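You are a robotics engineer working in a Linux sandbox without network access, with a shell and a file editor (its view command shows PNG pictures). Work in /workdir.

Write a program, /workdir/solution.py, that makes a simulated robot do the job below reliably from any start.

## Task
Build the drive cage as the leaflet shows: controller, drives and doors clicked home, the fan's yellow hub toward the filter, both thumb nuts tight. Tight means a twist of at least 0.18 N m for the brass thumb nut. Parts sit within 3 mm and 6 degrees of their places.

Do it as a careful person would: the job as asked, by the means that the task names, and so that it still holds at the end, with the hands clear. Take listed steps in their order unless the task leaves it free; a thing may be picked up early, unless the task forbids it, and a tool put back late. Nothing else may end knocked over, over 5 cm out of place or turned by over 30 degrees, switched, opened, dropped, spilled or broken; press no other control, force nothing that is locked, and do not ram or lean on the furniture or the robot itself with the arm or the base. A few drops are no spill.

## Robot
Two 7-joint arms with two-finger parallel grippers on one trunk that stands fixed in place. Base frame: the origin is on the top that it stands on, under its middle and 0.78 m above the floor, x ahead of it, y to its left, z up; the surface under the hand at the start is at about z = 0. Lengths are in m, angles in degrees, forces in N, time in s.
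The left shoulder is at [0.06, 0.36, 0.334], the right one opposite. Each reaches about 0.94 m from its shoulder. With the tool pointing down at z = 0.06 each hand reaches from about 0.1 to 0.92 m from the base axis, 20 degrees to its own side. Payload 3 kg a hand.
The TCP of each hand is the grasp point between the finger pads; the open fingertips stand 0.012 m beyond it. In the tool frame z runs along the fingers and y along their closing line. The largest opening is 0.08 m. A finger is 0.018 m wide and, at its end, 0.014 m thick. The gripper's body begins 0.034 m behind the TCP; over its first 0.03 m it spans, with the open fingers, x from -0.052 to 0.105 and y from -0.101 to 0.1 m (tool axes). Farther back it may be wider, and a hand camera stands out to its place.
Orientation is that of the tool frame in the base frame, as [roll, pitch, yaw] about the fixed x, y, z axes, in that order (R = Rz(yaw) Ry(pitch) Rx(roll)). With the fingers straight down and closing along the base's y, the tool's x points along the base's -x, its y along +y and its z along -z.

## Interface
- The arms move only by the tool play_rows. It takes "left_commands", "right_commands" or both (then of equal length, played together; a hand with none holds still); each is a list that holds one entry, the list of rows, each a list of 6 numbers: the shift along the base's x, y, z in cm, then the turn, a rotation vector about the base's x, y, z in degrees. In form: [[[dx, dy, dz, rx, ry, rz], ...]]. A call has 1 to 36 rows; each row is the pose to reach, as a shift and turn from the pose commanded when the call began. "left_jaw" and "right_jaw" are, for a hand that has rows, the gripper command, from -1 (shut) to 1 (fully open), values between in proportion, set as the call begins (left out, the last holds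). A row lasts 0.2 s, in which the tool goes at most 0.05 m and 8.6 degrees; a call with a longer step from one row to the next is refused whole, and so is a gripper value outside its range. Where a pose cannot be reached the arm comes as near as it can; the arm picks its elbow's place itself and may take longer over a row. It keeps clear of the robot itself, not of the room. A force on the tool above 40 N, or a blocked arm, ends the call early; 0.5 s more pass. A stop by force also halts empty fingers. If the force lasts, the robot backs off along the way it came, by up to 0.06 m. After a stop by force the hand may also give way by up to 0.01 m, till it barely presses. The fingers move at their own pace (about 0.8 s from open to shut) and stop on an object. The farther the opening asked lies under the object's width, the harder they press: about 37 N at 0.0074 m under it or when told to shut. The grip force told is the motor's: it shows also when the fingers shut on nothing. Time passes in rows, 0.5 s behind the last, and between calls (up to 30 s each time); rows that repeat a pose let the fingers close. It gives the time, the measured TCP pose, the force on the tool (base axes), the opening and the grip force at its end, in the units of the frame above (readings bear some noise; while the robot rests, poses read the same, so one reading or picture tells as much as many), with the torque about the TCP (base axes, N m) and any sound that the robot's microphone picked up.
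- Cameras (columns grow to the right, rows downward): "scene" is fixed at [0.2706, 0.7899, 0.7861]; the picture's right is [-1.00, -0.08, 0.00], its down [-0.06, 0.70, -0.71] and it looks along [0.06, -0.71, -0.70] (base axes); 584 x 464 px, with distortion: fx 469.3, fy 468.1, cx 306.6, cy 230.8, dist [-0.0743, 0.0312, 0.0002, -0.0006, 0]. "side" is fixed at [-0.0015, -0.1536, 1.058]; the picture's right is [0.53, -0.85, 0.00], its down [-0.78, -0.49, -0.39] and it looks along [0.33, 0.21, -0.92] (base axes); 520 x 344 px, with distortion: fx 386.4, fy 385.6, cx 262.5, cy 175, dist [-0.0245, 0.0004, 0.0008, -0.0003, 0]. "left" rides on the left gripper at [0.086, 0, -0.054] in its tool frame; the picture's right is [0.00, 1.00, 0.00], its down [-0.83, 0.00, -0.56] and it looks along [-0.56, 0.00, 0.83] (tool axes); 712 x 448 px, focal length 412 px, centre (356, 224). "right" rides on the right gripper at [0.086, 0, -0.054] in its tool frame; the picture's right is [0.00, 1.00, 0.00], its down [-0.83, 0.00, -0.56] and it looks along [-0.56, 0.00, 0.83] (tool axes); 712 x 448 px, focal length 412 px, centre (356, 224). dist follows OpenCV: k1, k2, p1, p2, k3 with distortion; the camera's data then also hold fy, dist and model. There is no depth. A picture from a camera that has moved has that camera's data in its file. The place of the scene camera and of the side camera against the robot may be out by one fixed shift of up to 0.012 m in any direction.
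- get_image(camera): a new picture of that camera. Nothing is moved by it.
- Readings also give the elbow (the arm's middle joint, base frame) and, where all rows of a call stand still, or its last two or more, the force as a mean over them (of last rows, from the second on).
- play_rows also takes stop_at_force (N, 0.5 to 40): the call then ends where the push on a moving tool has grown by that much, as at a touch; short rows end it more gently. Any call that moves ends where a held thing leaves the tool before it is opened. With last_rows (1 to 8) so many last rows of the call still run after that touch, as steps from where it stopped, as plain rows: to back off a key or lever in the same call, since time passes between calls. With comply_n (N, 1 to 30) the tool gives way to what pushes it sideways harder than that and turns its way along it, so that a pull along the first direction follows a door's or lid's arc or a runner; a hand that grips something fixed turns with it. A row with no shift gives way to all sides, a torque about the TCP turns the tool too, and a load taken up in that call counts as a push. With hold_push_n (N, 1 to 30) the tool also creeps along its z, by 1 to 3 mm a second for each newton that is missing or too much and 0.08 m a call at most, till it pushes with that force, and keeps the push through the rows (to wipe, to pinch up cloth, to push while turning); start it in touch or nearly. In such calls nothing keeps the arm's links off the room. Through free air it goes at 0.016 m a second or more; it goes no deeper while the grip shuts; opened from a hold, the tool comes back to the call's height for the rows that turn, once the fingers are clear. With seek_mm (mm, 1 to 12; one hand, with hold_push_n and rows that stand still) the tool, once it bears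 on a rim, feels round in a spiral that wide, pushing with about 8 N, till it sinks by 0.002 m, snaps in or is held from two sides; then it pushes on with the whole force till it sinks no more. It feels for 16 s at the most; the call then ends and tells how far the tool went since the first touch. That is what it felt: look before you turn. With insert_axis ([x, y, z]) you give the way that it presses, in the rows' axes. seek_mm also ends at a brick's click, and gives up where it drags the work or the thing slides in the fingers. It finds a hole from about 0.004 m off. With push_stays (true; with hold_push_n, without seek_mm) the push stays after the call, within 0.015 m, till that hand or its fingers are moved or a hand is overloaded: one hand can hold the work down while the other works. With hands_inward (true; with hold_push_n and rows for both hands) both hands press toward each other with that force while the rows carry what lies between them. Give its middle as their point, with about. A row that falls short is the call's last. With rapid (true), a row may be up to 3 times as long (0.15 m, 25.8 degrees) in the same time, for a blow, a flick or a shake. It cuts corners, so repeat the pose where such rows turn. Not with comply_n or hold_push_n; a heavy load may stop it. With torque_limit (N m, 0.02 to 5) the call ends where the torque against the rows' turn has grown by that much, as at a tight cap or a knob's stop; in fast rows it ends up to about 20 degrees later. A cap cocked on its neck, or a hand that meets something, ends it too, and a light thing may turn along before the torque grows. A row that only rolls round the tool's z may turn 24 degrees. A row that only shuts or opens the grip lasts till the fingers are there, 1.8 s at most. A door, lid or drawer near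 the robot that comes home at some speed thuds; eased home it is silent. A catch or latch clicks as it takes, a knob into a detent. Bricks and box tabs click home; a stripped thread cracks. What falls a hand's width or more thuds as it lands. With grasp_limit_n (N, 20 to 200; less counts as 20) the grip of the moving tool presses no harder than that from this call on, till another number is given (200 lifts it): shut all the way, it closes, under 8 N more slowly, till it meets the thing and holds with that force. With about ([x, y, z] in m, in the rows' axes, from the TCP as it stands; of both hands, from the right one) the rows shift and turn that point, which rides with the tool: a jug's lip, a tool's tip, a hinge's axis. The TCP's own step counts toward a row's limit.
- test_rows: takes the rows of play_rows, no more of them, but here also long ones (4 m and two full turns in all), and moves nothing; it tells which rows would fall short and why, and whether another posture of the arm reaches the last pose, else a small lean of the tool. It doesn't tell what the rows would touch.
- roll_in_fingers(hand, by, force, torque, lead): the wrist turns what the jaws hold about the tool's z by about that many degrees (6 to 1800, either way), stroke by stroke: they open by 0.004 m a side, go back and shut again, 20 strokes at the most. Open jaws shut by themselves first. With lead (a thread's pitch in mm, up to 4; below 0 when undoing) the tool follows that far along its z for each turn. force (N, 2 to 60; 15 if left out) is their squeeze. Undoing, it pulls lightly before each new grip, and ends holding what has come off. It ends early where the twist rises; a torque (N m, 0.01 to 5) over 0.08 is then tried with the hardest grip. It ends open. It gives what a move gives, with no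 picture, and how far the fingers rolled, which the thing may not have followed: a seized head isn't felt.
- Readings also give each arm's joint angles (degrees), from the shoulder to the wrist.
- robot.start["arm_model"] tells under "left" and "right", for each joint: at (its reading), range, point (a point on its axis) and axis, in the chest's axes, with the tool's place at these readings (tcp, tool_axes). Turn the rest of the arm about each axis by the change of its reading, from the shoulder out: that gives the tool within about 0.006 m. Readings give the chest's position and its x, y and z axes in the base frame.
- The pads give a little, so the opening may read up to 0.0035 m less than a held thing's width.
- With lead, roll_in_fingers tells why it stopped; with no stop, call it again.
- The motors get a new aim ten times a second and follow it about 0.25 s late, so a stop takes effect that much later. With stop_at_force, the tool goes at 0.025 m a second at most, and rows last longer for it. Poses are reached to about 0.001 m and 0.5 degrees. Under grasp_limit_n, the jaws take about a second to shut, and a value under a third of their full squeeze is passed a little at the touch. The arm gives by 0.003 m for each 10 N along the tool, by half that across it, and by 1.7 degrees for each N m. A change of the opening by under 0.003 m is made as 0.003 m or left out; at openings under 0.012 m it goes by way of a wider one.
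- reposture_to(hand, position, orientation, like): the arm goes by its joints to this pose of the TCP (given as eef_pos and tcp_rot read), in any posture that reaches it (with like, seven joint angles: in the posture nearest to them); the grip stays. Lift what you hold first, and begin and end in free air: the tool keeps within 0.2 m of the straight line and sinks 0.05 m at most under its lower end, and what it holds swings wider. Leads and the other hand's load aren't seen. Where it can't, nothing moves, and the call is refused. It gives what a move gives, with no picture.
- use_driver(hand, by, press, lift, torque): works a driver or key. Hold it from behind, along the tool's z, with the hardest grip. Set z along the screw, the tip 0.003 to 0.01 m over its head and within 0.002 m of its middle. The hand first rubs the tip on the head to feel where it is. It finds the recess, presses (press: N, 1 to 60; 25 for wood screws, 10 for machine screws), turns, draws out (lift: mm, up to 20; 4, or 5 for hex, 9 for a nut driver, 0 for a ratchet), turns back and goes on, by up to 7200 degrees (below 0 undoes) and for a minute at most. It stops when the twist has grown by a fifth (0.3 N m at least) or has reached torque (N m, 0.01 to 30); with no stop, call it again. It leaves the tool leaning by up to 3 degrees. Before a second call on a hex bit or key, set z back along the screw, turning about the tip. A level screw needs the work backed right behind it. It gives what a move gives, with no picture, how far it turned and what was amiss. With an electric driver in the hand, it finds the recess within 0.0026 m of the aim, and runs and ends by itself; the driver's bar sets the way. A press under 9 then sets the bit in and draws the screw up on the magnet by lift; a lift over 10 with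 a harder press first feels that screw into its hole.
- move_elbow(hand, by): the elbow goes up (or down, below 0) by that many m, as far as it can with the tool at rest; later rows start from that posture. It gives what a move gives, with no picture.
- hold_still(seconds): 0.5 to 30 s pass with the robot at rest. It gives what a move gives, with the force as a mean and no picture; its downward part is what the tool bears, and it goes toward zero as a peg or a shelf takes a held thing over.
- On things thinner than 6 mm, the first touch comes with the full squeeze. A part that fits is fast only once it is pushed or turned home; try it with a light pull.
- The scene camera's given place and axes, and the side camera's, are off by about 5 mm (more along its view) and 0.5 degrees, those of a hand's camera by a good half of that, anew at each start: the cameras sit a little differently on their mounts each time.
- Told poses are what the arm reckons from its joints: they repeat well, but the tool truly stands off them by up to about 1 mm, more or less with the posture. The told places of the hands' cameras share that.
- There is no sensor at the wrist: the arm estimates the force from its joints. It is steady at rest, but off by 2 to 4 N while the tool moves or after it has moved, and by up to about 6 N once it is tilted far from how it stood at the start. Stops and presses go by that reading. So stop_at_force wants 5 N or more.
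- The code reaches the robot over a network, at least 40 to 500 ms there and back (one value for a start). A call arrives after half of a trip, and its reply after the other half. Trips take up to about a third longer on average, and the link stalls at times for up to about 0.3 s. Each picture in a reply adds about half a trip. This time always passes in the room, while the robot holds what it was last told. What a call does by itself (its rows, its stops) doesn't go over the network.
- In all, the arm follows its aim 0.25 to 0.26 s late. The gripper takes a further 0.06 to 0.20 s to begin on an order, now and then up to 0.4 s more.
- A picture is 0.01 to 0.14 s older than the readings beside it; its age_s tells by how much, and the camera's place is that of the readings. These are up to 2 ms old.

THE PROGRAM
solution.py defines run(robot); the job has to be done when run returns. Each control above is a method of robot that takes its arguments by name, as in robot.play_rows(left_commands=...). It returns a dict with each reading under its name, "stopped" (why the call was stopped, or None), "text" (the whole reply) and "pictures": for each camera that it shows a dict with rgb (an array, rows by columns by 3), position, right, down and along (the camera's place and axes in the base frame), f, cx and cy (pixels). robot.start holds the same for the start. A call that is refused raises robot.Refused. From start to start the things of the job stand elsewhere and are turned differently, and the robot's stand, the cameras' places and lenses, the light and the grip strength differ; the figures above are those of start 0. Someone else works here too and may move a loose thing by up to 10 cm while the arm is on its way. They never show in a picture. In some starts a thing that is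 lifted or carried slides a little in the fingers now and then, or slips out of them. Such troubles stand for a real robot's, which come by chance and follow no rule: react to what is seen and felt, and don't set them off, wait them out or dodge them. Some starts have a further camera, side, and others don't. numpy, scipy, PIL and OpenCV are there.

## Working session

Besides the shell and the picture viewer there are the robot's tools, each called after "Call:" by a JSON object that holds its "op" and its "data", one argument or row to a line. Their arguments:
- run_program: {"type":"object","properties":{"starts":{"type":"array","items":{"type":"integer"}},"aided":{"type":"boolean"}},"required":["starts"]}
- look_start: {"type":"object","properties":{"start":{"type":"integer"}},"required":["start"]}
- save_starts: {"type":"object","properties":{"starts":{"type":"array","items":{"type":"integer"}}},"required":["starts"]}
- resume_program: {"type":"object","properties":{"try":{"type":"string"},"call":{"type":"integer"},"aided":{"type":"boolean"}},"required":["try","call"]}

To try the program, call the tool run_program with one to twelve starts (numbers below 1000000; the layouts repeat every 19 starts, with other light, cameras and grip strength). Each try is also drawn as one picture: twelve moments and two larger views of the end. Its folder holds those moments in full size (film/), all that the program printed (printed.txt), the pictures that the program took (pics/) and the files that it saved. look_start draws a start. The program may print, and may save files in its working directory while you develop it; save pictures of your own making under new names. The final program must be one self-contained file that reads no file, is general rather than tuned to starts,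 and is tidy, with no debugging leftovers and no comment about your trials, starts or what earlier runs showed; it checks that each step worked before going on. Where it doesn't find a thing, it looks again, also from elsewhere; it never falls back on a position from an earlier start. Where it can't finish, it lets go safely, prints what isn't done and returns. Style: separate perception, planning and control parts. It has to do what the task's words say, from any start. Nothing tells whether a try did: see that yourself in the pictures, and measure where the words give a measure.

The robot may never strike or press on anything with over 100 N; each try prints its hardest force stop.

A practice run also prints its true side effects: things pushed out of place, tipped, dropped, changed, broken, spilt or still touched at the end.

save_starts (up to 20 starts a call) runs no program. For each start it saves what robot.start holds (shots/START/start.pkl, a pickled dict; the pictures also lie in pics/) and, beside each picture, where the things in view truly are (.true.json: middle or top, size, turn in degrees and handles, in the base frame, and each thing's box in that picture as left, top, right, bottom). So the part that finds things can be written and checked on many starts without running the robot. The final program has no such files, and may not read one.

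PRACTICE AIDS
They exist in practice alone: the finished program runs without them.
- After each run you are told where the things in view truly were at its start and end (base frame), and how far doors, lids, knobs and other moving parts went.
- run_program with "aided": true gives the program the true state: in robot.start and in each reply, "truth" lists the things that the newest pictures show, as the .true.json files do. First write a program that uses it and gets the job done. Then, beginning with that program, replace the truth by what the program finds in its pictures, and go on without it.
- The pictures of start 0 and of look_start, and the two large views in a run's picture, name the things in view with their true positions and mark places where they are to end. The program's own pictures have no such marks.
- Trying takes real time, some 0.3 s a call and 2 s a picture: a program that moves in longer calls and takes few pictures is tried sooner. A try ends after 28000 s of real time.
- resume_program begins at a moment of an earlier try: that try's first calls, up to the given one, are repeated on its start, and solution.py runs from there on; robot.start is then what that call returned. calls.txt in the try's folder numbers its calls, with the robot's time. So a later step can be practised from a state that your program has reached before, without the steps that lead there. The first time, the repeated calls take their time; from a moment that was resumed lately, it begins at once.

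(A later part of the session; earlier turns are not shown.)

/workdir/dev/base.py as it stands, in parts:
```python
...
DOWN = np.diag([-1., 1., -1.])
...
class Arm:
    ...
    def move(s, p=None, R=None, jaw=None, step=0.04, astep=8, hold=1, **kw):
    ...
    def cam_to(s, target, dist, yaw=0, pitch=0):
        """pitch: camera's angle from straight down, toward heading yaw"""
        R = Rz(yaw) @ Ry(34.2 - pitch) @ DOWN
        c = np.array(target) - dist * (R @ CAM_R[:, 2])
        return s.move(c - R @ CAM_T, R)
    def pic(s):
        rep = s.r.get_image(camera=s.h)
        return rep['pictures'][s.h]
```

Call:
{"op": "run_program", "data": {
  "starts": [0],
  "aided": true
}}

```text
start 0: the program ran to its end; ended at 37 s after 37 calls; force stops 0; side effects: none; picture: runs/002_start0/film.png
truly, at the start (base frame, m): cage fan middle [0.305, -0.248, 0.043], turned -73.0 degrees; dust filter middle [0.377, 0.466, 0.072], turned -97.0 degrees; lock bar middle [0.463, -0.129, 0.019], turned -96.0 degrees; slim drive middle [0.358, 0.312, 0.058], turned -97.0 degrees; slim drive middle [0.362, 0.341, 0.058], turned -97.0 degrees; slim drive middle [0.365, 0.371, 0.058], turned -97.0 degrees; slim drive middle [0.369, 0.401, 0.058], turned -97.0 degrees; bay door middle [0.512, 0.17, 0.011], turned -63.0 degrees; bay door middle [0.229, 0.133, 0.011], turned 138.0 degrees; bay door middle [0.232, -0.307, 0.011], turned 63.0 degrees; bay door middle [0.466, 0.066, 0.011], turned -8.0 degrees; brass thumb nut middle [0.179, 0.045, 0.007], turned -82.0 degrees; brass thumb nut middle [0.532, -0.161, 0.007], turned -49.0 degrees; controller board middle [0.373, 0.43, 0.063], turned -97.0 degrees; drive cage leaflet middle [0.695, 0.067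, 0.133], turned -89.0 degrees; lock bar rest middle [0.443, -0.127, 0.008], turned -96.0 degrees
truly, at the end (base frame, m): cage fan middle [0.305, -0.248, 0.043], turned -73.0 degrees; dust filter middle [0.377, 0.466, 0.072], turned -97.0 degrees; lock bar middle [0.463, -0.129, 0.019], turned -96.0 degrees; slim drive middle [0.358, 0.312, 0.058], turned -97.0 degrees; slim drive middle [0.362, 0.341, 0.058], turned -97.0 degrees; slim drive middle [0.365, 0.371, 0.058], turned -97.0 degrees; slim drive middle [0.369, 0.401, 0.058], turned -97.0 degrees; bay door middle [0.512, 0.17, 0.011], turned -63.0 degrees; bay door middle [0.229, 0.133, 0.011], turned 138.0 degrees; bay door middle [0.232, -0.307, 0.011], turned 63.0 degrees; bay door middle [0.466, 0.066, 0.011], turned -8.0 degrees; brass thumb nut middle [0.179, 0.045, 0.007], turned -82.0 degrees; brass thumb nut middle [0.532, -0.161, 0.007], turned -49.0 degrees; controller board middle [0.373, 0.43, 0.063], turned -97.0 degrees; drive cage frame middle [0.34, 0.13, 0.083], turned -90.0 degrees; lock bar rest middle [0.443, -0.127, 0.008], turned -96.0 degrees
t: 2.4
left_eef_pos: [0.5434, 0.2097, 0.342]
left_tcp_rot: [180.0, 0.0, 180.0]
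left_force: [0.1, -0.9, -0.6]
left_torque: [0.09, 0.04, -0.16]
left_finger_gap: 0.08
left_grasp_force: 0.0
left_joint angles: [12.1, -7.4, 5.0, 125.6, 0.7, 61.8, 16.7]
left_elbow: [0.0981, 0.3441, 0.658]
right_eef_pos: [0.3492, -0.3995, 0.3499]
right_tcp_rot: [179.9, 0.1, -180.0]
right_force: [-1.6, 1.1, 1.1]
right_torque: [0.07, -0.09, -0.11]
right_finger_gap: 0.08
right_grasp_force: 0.1
right_joint angles: [2.0, -50.0, -8.5, 158.1, -6.8, 71.6, -1.4]
right_elbow: [-0.1292, -0.379, 0.6002]
right joints allow a turn about the tool's z of: [180.0, -260.0]
chest position: [-0.0, 0.0001, 0.3341]
chest axes: [[1.0, -0.0001, 0.0], [0.0001, 1.0, 0.0], [0.0, 0.0, 1.0]]
dict_keys(['stopped', 'text', 't', 'left_eef_pos', 'left_tcp_rot', 'left_force', 'left_torque', 'left_finger_gap', 'left_grasp_force', 'left_joint angles', 'left_elbow', 'right_eef_pos', 'right_tcp_rot', 'right_force', 'right_torque', 'right_finger_gap', 'right_grasp_force', 'right_joint angles', 'right_elbow', "right joints allow a turn about the tool's z of", 'chest position', 'chest axes', 'truth', 'pictures']) dict_keys([])
t: 37.2
left_eef_pos: [0.3197, 0.0567, 0.2864]
left_tcp_rot: [-180.0, -4.1, -90.0]
left_force: [-1.9, 1.0, 1.0]
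left_torque: [-0.11, -0.1, 0.08]
left_finger_gap: 0.08
left_grasp_force: 0.0
left_joint angles: [4.5, -32.6, 43.0, 150.2, 30.2, 55.8, 115.8]
left_elbow: [-0.064, 0.313, 0.633]
right_eef_pos: [0.3496, -0.3993, 0.3499]
right_tcp_rot: [180.0, 0.0, -180.0]
right_force: [-2.0, -0.2, 1.0]
right_torque: [0.09, -0.25, -0.09]
right_finger_gap: 0.08
right_grasp_force: 0.1
right_joint angles: [2.0, -49.8, -8.4, 158.0, -6.8, 71.6, -1.3]
right_elbow: [-0.1281, -0.379, 0.6002]
left joints allow a turn about the tool's z of: [360.0, -20.0]
chest position: [0.0001, 0.0001, 0.3341]
chest axes: [[1.0, 0.0, 0.0], [0.0, 1.0, 0.0], [0.0, 0.0, 1.0]]
taken
```

```bash
cd /workdir; ls -R runs/002_start0 | head -90; cat runs/002_start0/calls.txt | cut -c1-200
```

```text
runs/002_start0:
calls.txt
film
film.png
pics
printed.txt
solution.py

runs/002_start0/film:
00_0s.png
01_6s.png
02_6s.png
03_12s.png
04_18s.png
05_24s.png
06_24s.png
07_32s.png
08_37s.png
09_37s.png
10_37s.png
11_37s.png

runs/002_start0/pics:
000_left.json
000_left.png
000_right.json
000_right.png
000_scene.json
000_scene.png
000_side.json
000_side.png
003_left.json
003_left.png
006_left.json
006_left.png
008_left.json
008_left.png
010_left.json
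010_left.png
012_left.json
012_left.png
015_left.json
015_left.png
017_left.json
017_left.png
019_left.json
019_left.png
021_left.json
021_left.png
024_left.json
024_left.png
027_left.json
027_left.png
030_left.json
030_left.png
032_left.json
032_left.png
034_left.json
034_left.png
036_left.json
036_left.png
039_left.json
039_left.png
042_left.json
042_left.png
043_scene.json
043_scene.png
1 2.4 s play_rows
2 3.9 s play_rows
3 4.0 s get_image
4 6.0 s play_rows
5 6.1 s get_image
6 7.5 s play_rows
7 7.5 s get_image
8 8.7 s play_rows
9 8.8 s get_image
10 10.6 s play_rows
11 10.7 s get_image
12 12.1 s play_rows
13 12.1 s get_image
14 13.3 s play_rows
15 13.4 s get_image
16 15.4 s play_rows
17 15.5 s get_image
18 16.9 s play_rows
19 16.9 s get_image
20 18.1 s play_rows
21 18.3 s get_image
22 20.7 s play_rows
23 22.4 s play_rows
24 22.5 s get_image
25 24.3 s play_rows
26 24.4 s get_image
27 26.0 s play_rows
28 26.0 s get_image
29 27.3 s play_rows
30 27.3 s get_image
31 28.5 s play_rows
32 28.6 s get_image
33 31.8 s play_rows
34 31.8 s get_image
35 37.2 s play_rows
36 37.3 s get_image
37 37.4 s get_image
```

```bash
cd /workdir; cat > dev/mont.py <<'E'
import sys,cv2,numpy as np
# usage: mont.py out cols scale [rot] files...
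out,cols,scale=sys.argv[1],int(sys.argv[2]),float(sys.argv[3]); fs=sys.argv[4:]
rot=False
if fs[0]=='rot': rot=True; fs=fs[1:]
ims=[]
for f in fs:
    i=cv2.imread(f)
    if rot: i=cv2.rotate(i,cv2.ROTATE_180)
    i=cv2.resize(i,None,fx=scale,fy=scale,interpolation=cv2.INTER_CUBIC if scale>1 else cv2.INTER_AREA)
    cv2.putText(i,f.split('/')[-1][:-4],(5,18),0,0.55,(0,255,255),1)
    ims.append(i)
H=max(i.shape[0] for i in ims);W=max(i.shape[1] for i in ims)
ims=[cv2.copyMakeBorder(i,0,H-i.shape[0],0,W-i.shape[1],cv2.BORDER_CONSTANT) for i in ims]
while len(ims)%cols: ims.append(np.zeros_like(ims[0]))
cv2.imwrite(out,np.vstack([np.hstack(ims[i:i+cols]) for i in range(0,len(ims),cols)]))
E
P=runs/002_start0/pics; python3 dev/mont.py v/a.png 1 2 rot $P/003_left.png;  python3 dev/mont.py v/b.png 2 1.3 rot $P/006_left.png $P/019_left.png $P/010_left.png $P/024_left.png
```

```text
(no output)
```

View /workdir/v/a.png

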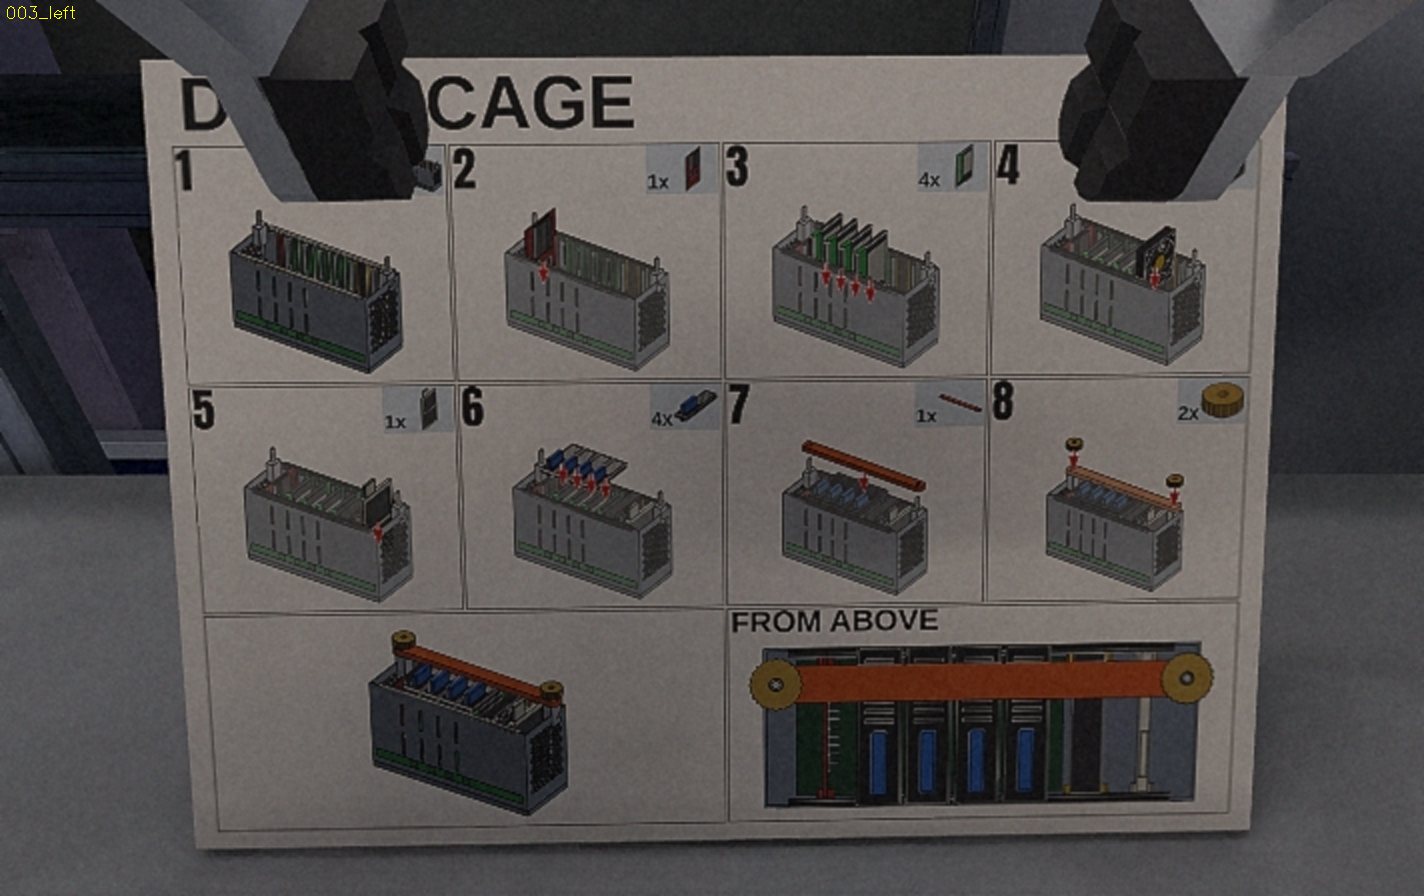

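View /workdir/v/b.png

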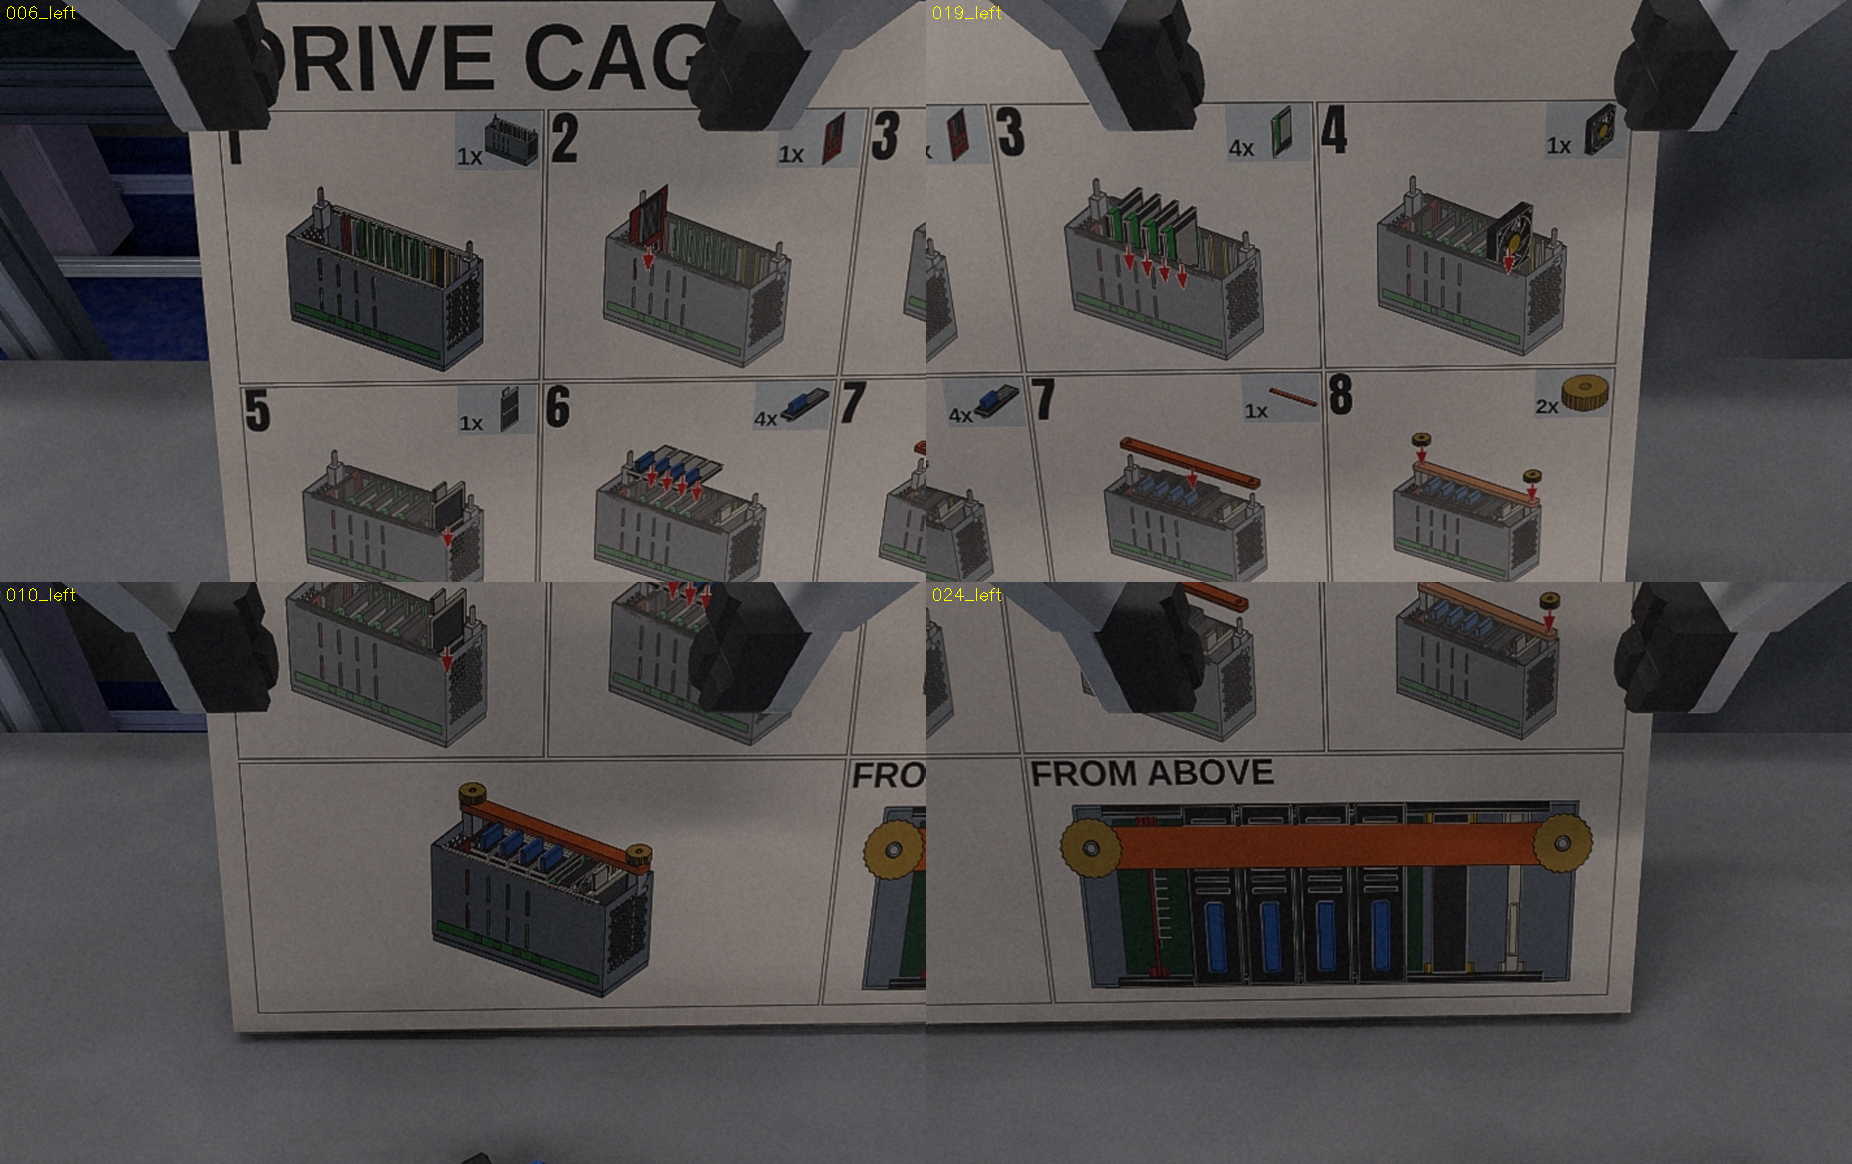

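```bash
cd /workdir; P=runs/002_start0/pics; python3 dev/mont.py v/a.png 2 1.3 rot $P/027_left.png $P/030_left.png $P/039_left.png $P/042_left.png;  python3 dev/mont.py v/b.png 1 2.2 rot $P/034_left.png
```

```text
(no output)
```

View /workdir/v/a.png

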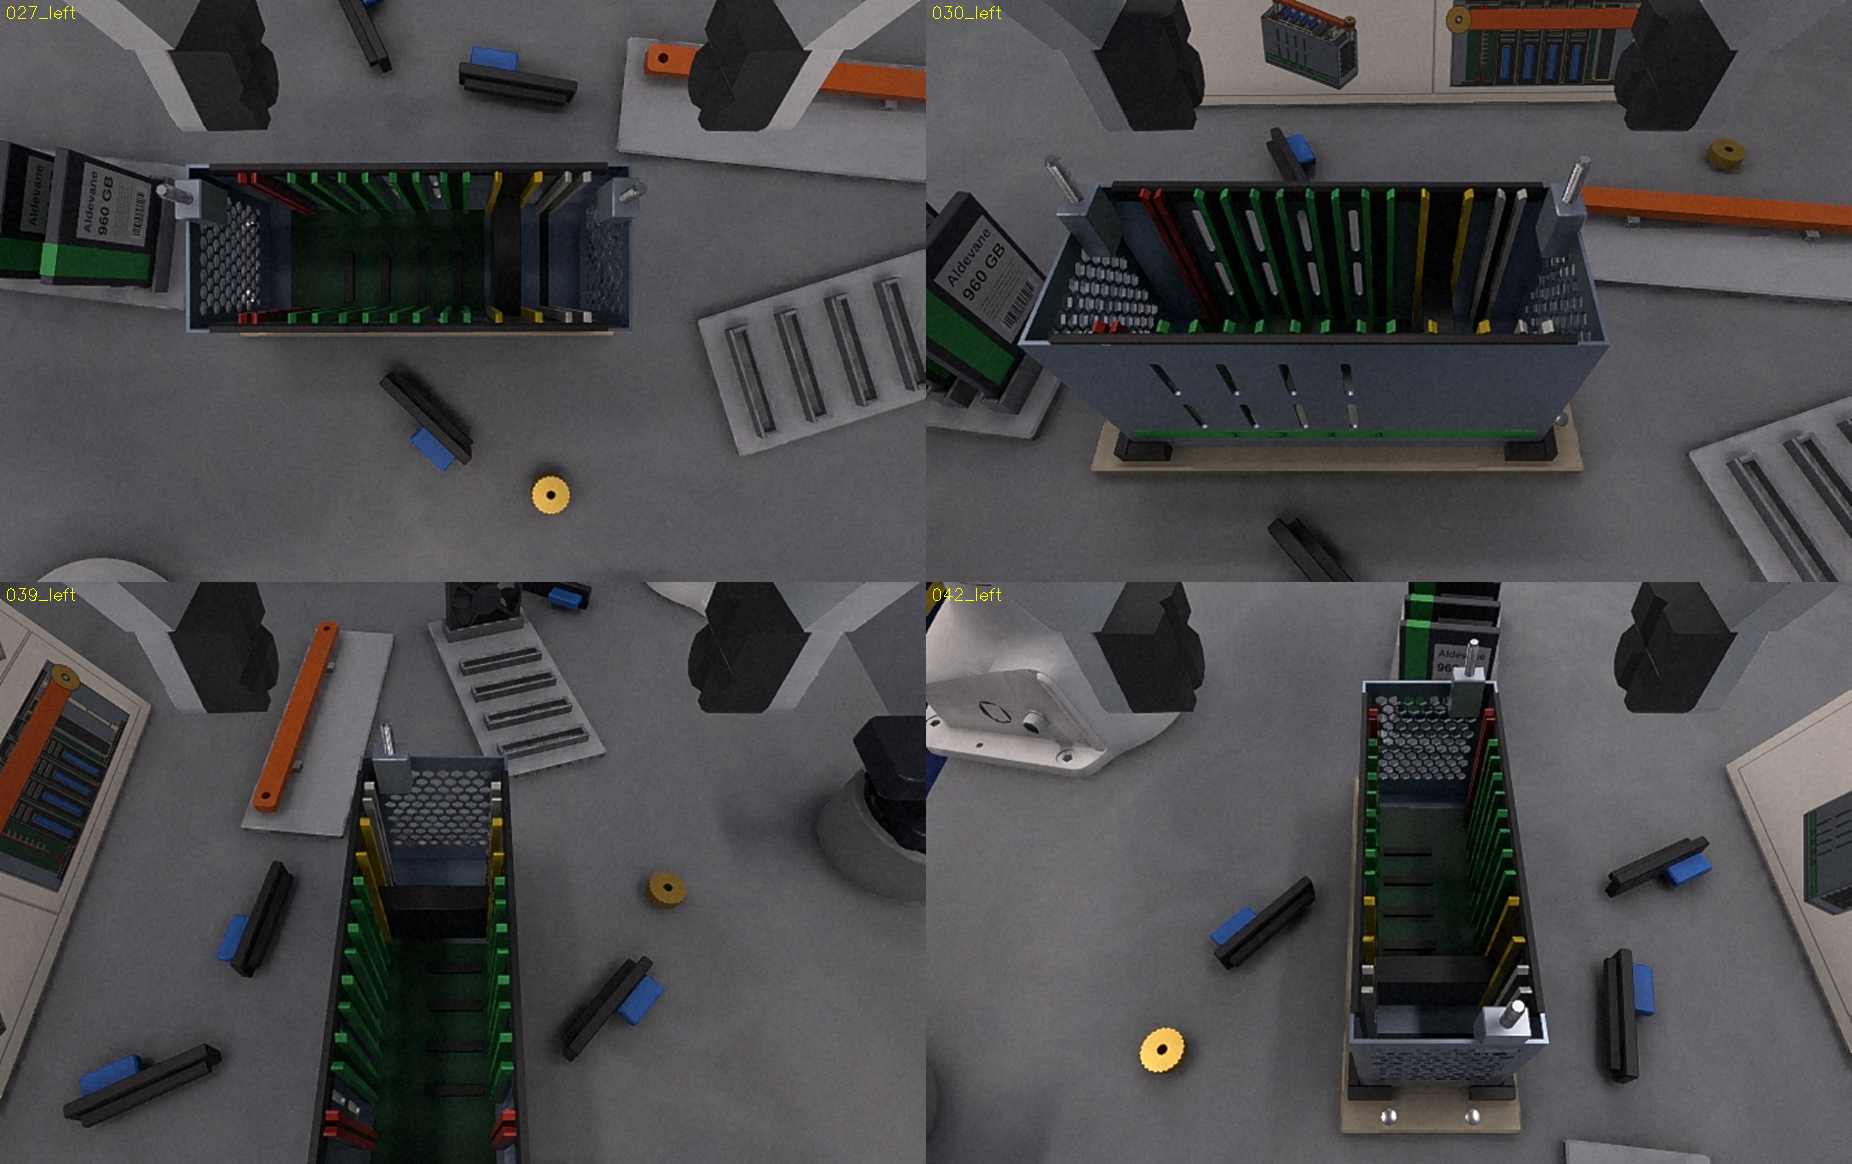

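View /workdir/v/b.png

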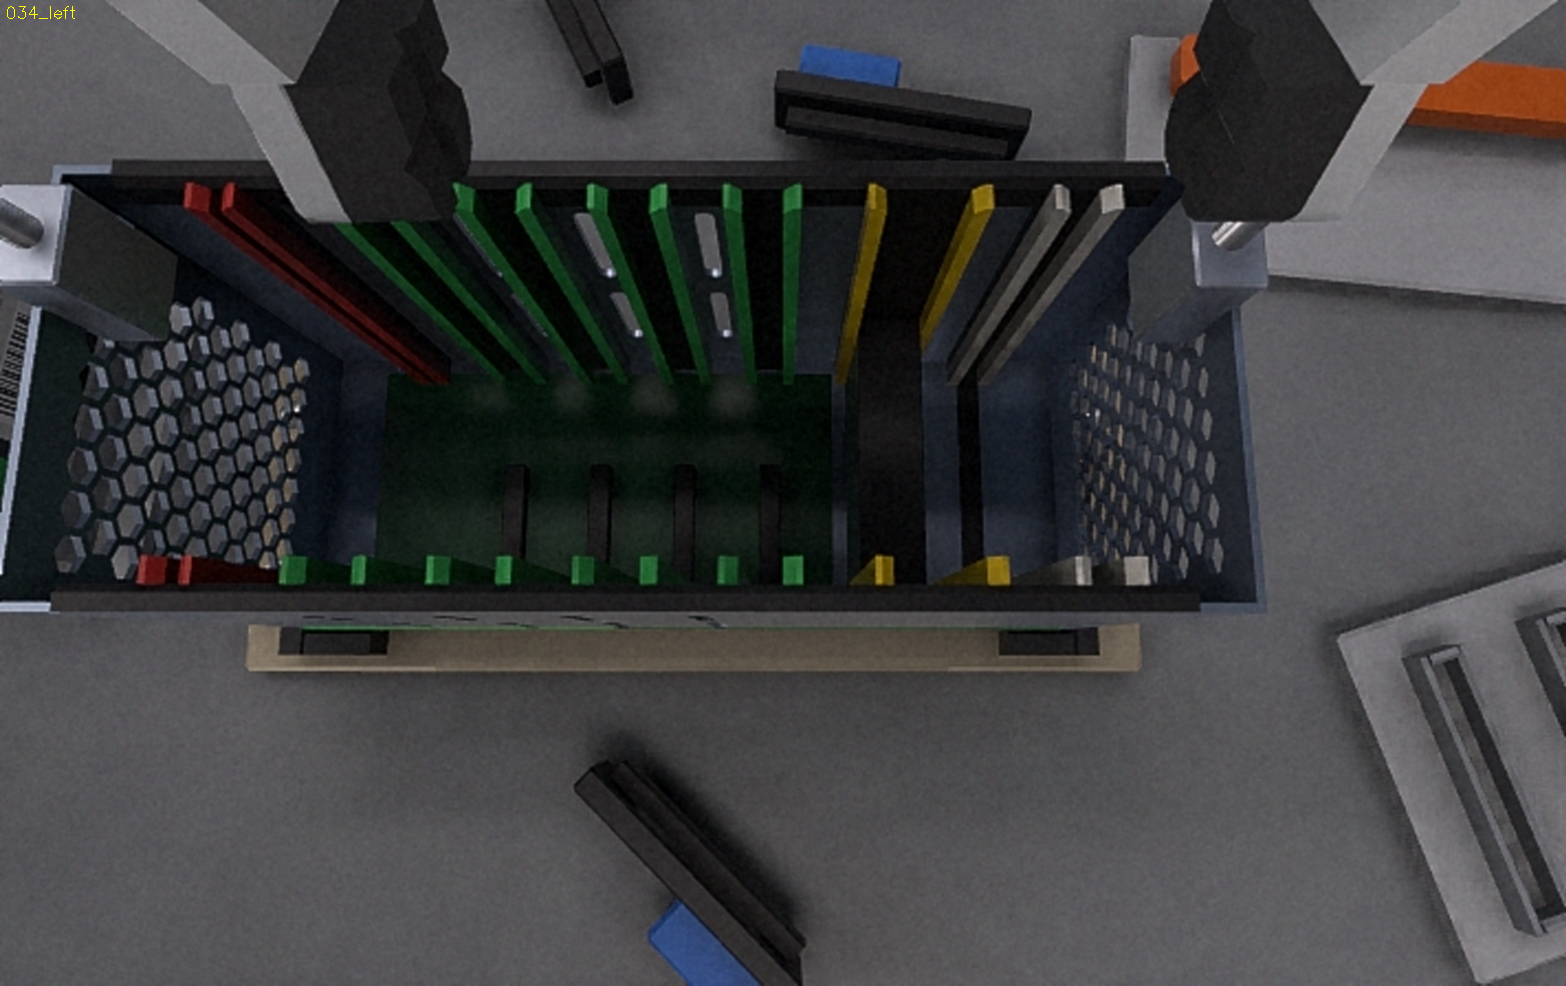

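```bash
cd /workdir; cat dev/base.py > solution.py; cat >> solution.py <<'E'

def run(robot):
    L, R = Arm(robot, 'left'), Arm(robot, 'right')
    R.move([0.35, -0.4, 0.35])
    def shot(A,name,*a):
        A.cam_to(*a); p=A.pic(); pickle.dump((p,A.rep),open(name+'.pkl','wb')); cv2.imwrite(name+'.png',p['rgb'][...,::-1])
    c=(0.367,0.385,0.1)
    L.move([0.4,0.35,0.3],DOWN)
    shot(L,'rack0',c,0.22,0,0)
    shot(L,'rack1',c,0.22,0,34)
    shot(L,'rack2',c,0.2,0,55)
    shot(L,'rack3',(0.375,0.45,0.1),0.17,0,0)
    shot(L,'rack4',(0.375,0.45,0.08),0.2,-60,40)
    shot(L,'rack5',(0.375,0.45,0.08),0.2,-90,50)
    shot(L,'rack6',(0.375,0.43,0.1),0.17,60,30)
    L.move([0.45,0.2,0.3],DOWN)
    d=(0.512,0.17,0.011)
    shot(L,'door0',d,0.15,27,10)
    shot(L,'door1',d,0.15,-63,20)
    L.move([0.45,0.2,0.3],DOWN)
    L.move([0.4,0.45,0.35],DOWN)
    d=(0.232,-0.307,0.011)
    R.move([0.35, -0.3, 0.3])
    shot(R,'rest0',(0.28,-0.17,0.02),0.25,17,0)
    shot(R,'rest1',(0.28,-0.17,0.02),0.2,17,25)
    shot(R,'fan0',(0.305,-0.248,0.05),0.17,17,10)
    shot(R,'fan1',(0.305,-0.248,0.05),0.17,-73,45)
    shot(R,'fan2',(0.305,-0.248,0.05),0.17,0,20)
    shot(R,'fan3',(0.305,-0.248,0.05),0.17,107,45)
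    R.move([0.4, -0.3, 0.3],DOWN)
    shot(R,'bar0',(0.463,-0.129,0.02),0.2,0,0)
    shot(R,'bar1',(0.463,-0.2,0.02),0.16,0,25)
    shot(R,'nut',(0.532,-0.161,0.01),0.125,0,25)
    shot(R,'bar2',(0.463,-0.2,0.02),0.17,90,45)
    for t in R.rep['truth']: print(t)
    print(R.rep['truth'])
E
```

```text
(no output)
```

Call:
{"op": "run_program", "data": {
  "starts": [0],
  "aided": true
}}

```text
start 0: the program ran to its end; ended at 64 s after 45 calls; force stops 0; side effects: none; picture: runs/003_start0/film.png
truly, at the start (base frame, m): cage fan middle [0.305, -0.248, 0.043], turned -73.0 degrees; dust filter middle [0.377, 0.466, 0.072], turned -97.0 degrees; lock bar middle [0.463, -0.129, 0.019], turned -96.0 degrees; slim drive middle [0.358, 0.312, 0.058], turned -97.0 degrees; slim drive middle [0.362, 0.341, 0.058], turned -97.0 degrees; slim drive middle [0.365, 0.371, 0.058], turned -97.0 degrees; slim drive middle [0.369, 0.401, 0.058], turned -97.0 degrees; bay door middle [0.512, 0.17, 0.011], turned -63.0 degrees; bay door middle [0.229, 0.133, 0.011], turned 138.0 degrees; bay door middle [0.232, -0.307, 0.011], turned 63.0 degrees; bay door middle [0.466, 0.066, 0.011], turned -8.0 degrees; brass thumb nut middle [0.179, 0.045, 0.007], turned -82.0 degrees; brass thumb nut middle [0.532, -0.161, 0.007], turned -49.0 degrees; controller board middle [0.373, 0.43, 0.063], turned -97.0 degrees; drive cage leaflet middle [0.695, 0.067, 0.133], turned -89.0 degrees; lock bar rest middle [0.443, -0.127, 0.008], turned -96.0 degrees
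truly, at the end (base frame, m): cage fan middle [0.305, -0.248, 0.043], turned -73.0 degrees; dust filter middle [0.377, 0.466, 0.072], turned -97.0 degrees; lock bar middle [0.463, -0.129, 0.019], turned -96.0 degrees; slim drive middle [0.358, 0.312, 0.058], turned -97.0 degrees; slim drive middle [0.362, 0.341, 0.058], turned -97.0 degrees; slim drive middle [0.365, 0.371, 0.058], turned -97.0 degrees; slim drive middle [0.369, 0.401, 0.058], turned -97.0 degrees; bay door middle [0.512, 0.17, 0.011], turned -63.0 degrees; bay door middle [0.229, 0.133, 0.011], turned 138.0 degrees; bay door middle [0.232, -0.307, 0.011], turned 63.0 degrees; bay door middle [0.466, 0.066, 0.011], turned -8.0 degrees; brass thumb nut middle [0.179, 0.045, 0.007], turned -82.0 degrees; brass thumb nut middle [0.532, -0.161, 0.007], turned -49.0 degrees; controller board middle [0.373, 0.43, 0.063], turned -97.0 degrees; lock bar rest middle [0.443, -0.127, 0.008], turned -96.0 degrees; bay door rest middle [0.282, -0.174, 0.01], turned -73.0 degrees
43, -0.127, 0.008], 'size': [0.24, 0.08, 0.015], 'yaw': -96.0, 'tilt': 0, 'foot_top_z': [0.0, 0.015]}
{'name': 'bay door rest', 'centre': [0.282, -0.174, 0.01], 'size': [0.21, 0.1, 0.02], 'yaw': -73.0, 'tilt': 0, 'foot_top_z': [0.0, 0.02]}
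[{'name': 'cage fan', 'centre': [0.305, -0.248, 0.043], 'size': [0.015, 0.07, 0.07], 'yaw': -73.0, 'tilt': 0, 'foot_top_z': [0.008, 0.078]}, {'name': 'dust filter', 'centre': [0.377, 0.466, 0.072], 'size': [0.005, 0.07, 0.128], 'yaw': -97.0, 'tilt': 0, 'foot_top_z': [0.008, 0.136]}, {'name': 'lock bar', 'centre': [0.463, -0.129, 0.019], 'size': [0.22, 0.018, 0.008], 'yaw': -96.0, 'tilt': 0, 'foot_top_z': [0.015, 0.023]}, {'name': 'slim drive', 'centre': [0.358, 0.312, 0.058], 'size': [0.007, 0.07, 0.1], 'yaw': -97.0, 'tilt': 0, 'foot_top_z': [0.008, 0.108]}, {'name': 'slim drive', 'centre': [0.362, 0.341, 0.058], 'size': [0.007, 0.07, 0.1], 'yaw': -97.0, 'tilt': 0, 'foot_top_z': [0.008, 0.108]}, {'name': 'slim drive', 'centre': [0.365, 0.371, 0.058], 'size': [0.007, 0.07, 0.1], 'yaw': -97.0, 'tilt': 0, 'foot_top_z': [0.008, 0.108]}, {'name': 'slim drive', 'centre': [0.369, 0.401, 0.058], 'size': [0.007, 0.07, 0.1], 'yaw': -97.0, 'tilt': 0, 'foot_top_z': [0.008, 0.108]}, {'name': 'bay door', 'centre': [0.512, 0.17, 0.011], 'size': [0.022, 0.08, 0.029], 'yaw': -63.0, 'tilt': 90, 'foot_top_z': [0.0, 0.022]}, {'name': 'bay door', 'centre': [0.229, 0.133, 0.011], 'size': [0.022, 0.08, 0.029], 'yaw': 138.0, 'tilt': 90, 'foot_top_z': [0.0, 0.022]}, {'name': 'bay door', 'centre': [0.232, -0.307, 0.011], 'size': [0.022, 0.08, 0.029], 'yaw': 63.0, 'tilt': 90, 'foot_top_z': [0.0, 0.022]}, {'name': 'bay door', 'centre': [0.466, 0.066, 0.011], 'size': [0.022, 0.08, 0.029], 'yaw': -8.0, 'tilt': 90, 'foot_top_z': [0.0, 0.022]}, {'name': 'brass thumb nut', 'centre': [0.179, 0.045, 0.007], 'size': [0.026, 0.026, 0.013], 'yaw': -82.0, 'tilt': 0, 'foot_top_z': [0.0, 0.013]}, {'name': 'brass thumb nut', 'centre': [0.532, -0.161, 0.007], 'size': [0.026, 0.026, 0.013], 'yaw': -49.0, 'tilt': 0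, 'foot_top_z': [0.0, 0.013]}, {'name': 'controller board', 'centre': [0.373, 0.43, 0.063], 'size': [0.008, 0.07, 0.11], 'yaw': -97.0, 'tilt': 1, 'foot_top_z': [0.008, 0.118]}, {'name': 'lock bar rest', 'centre': [0.443, -0.127, 0.008], 'size': [0.24, 0.08, 0.015], 'yaw': -96.0, 'tilt': 0, 'foot_top_z': [0.0, 0.015]}, {'name': 'bay door rest', 'centre': [0.282, -0.174, 0.01], 'size': [0.21, 0.1, 0.02], 'yaw': -73.0, 'tilt': 0, 'foot_top_z': [0.0, 0.02]}]
```

```bash
cd /workdir; P=runs/003_start0; ls $P; python3 dev/mont.py v/a.png 2 1.3 rot $P/rack{0,1,3,4,5,6}.png;  python3 dev/mont.py v/b.png 2 1.3 rot $P/{door0,door1,rest0,rest1}.png; python3 dev/mont.py v/c.png 2 1.3 rot $P/{fan0,fan1,fan3,bar0,nut,bar2}.png
```

```text
bar0.pkl
bar0.png
bar1.pkl
bar1.png
bar2.pkl
bar2.png
calls.txt
door0.pkl
door0.png
door1.pkl
door1.png
fan0.pkl
fan0.png
fan1.pkl
fan1.png
fan2.pkl
fan2.png
fan3.pkl
fan3.png
film
film.png
nut.pkl
nut.png
pics
printed.txt
rack0.pkl
rack0.png
rack1.pkl
rack1.png
rack2.pkl
rack2.png
rack3.pkl
rack3.png
rack4.pkl
rack4.png
rack5.pkl
rack5.png
rack6.pkl
rack6.png
rest0.pkl
rest0.png
rest1.pkl
rest1.png
solution.py
```

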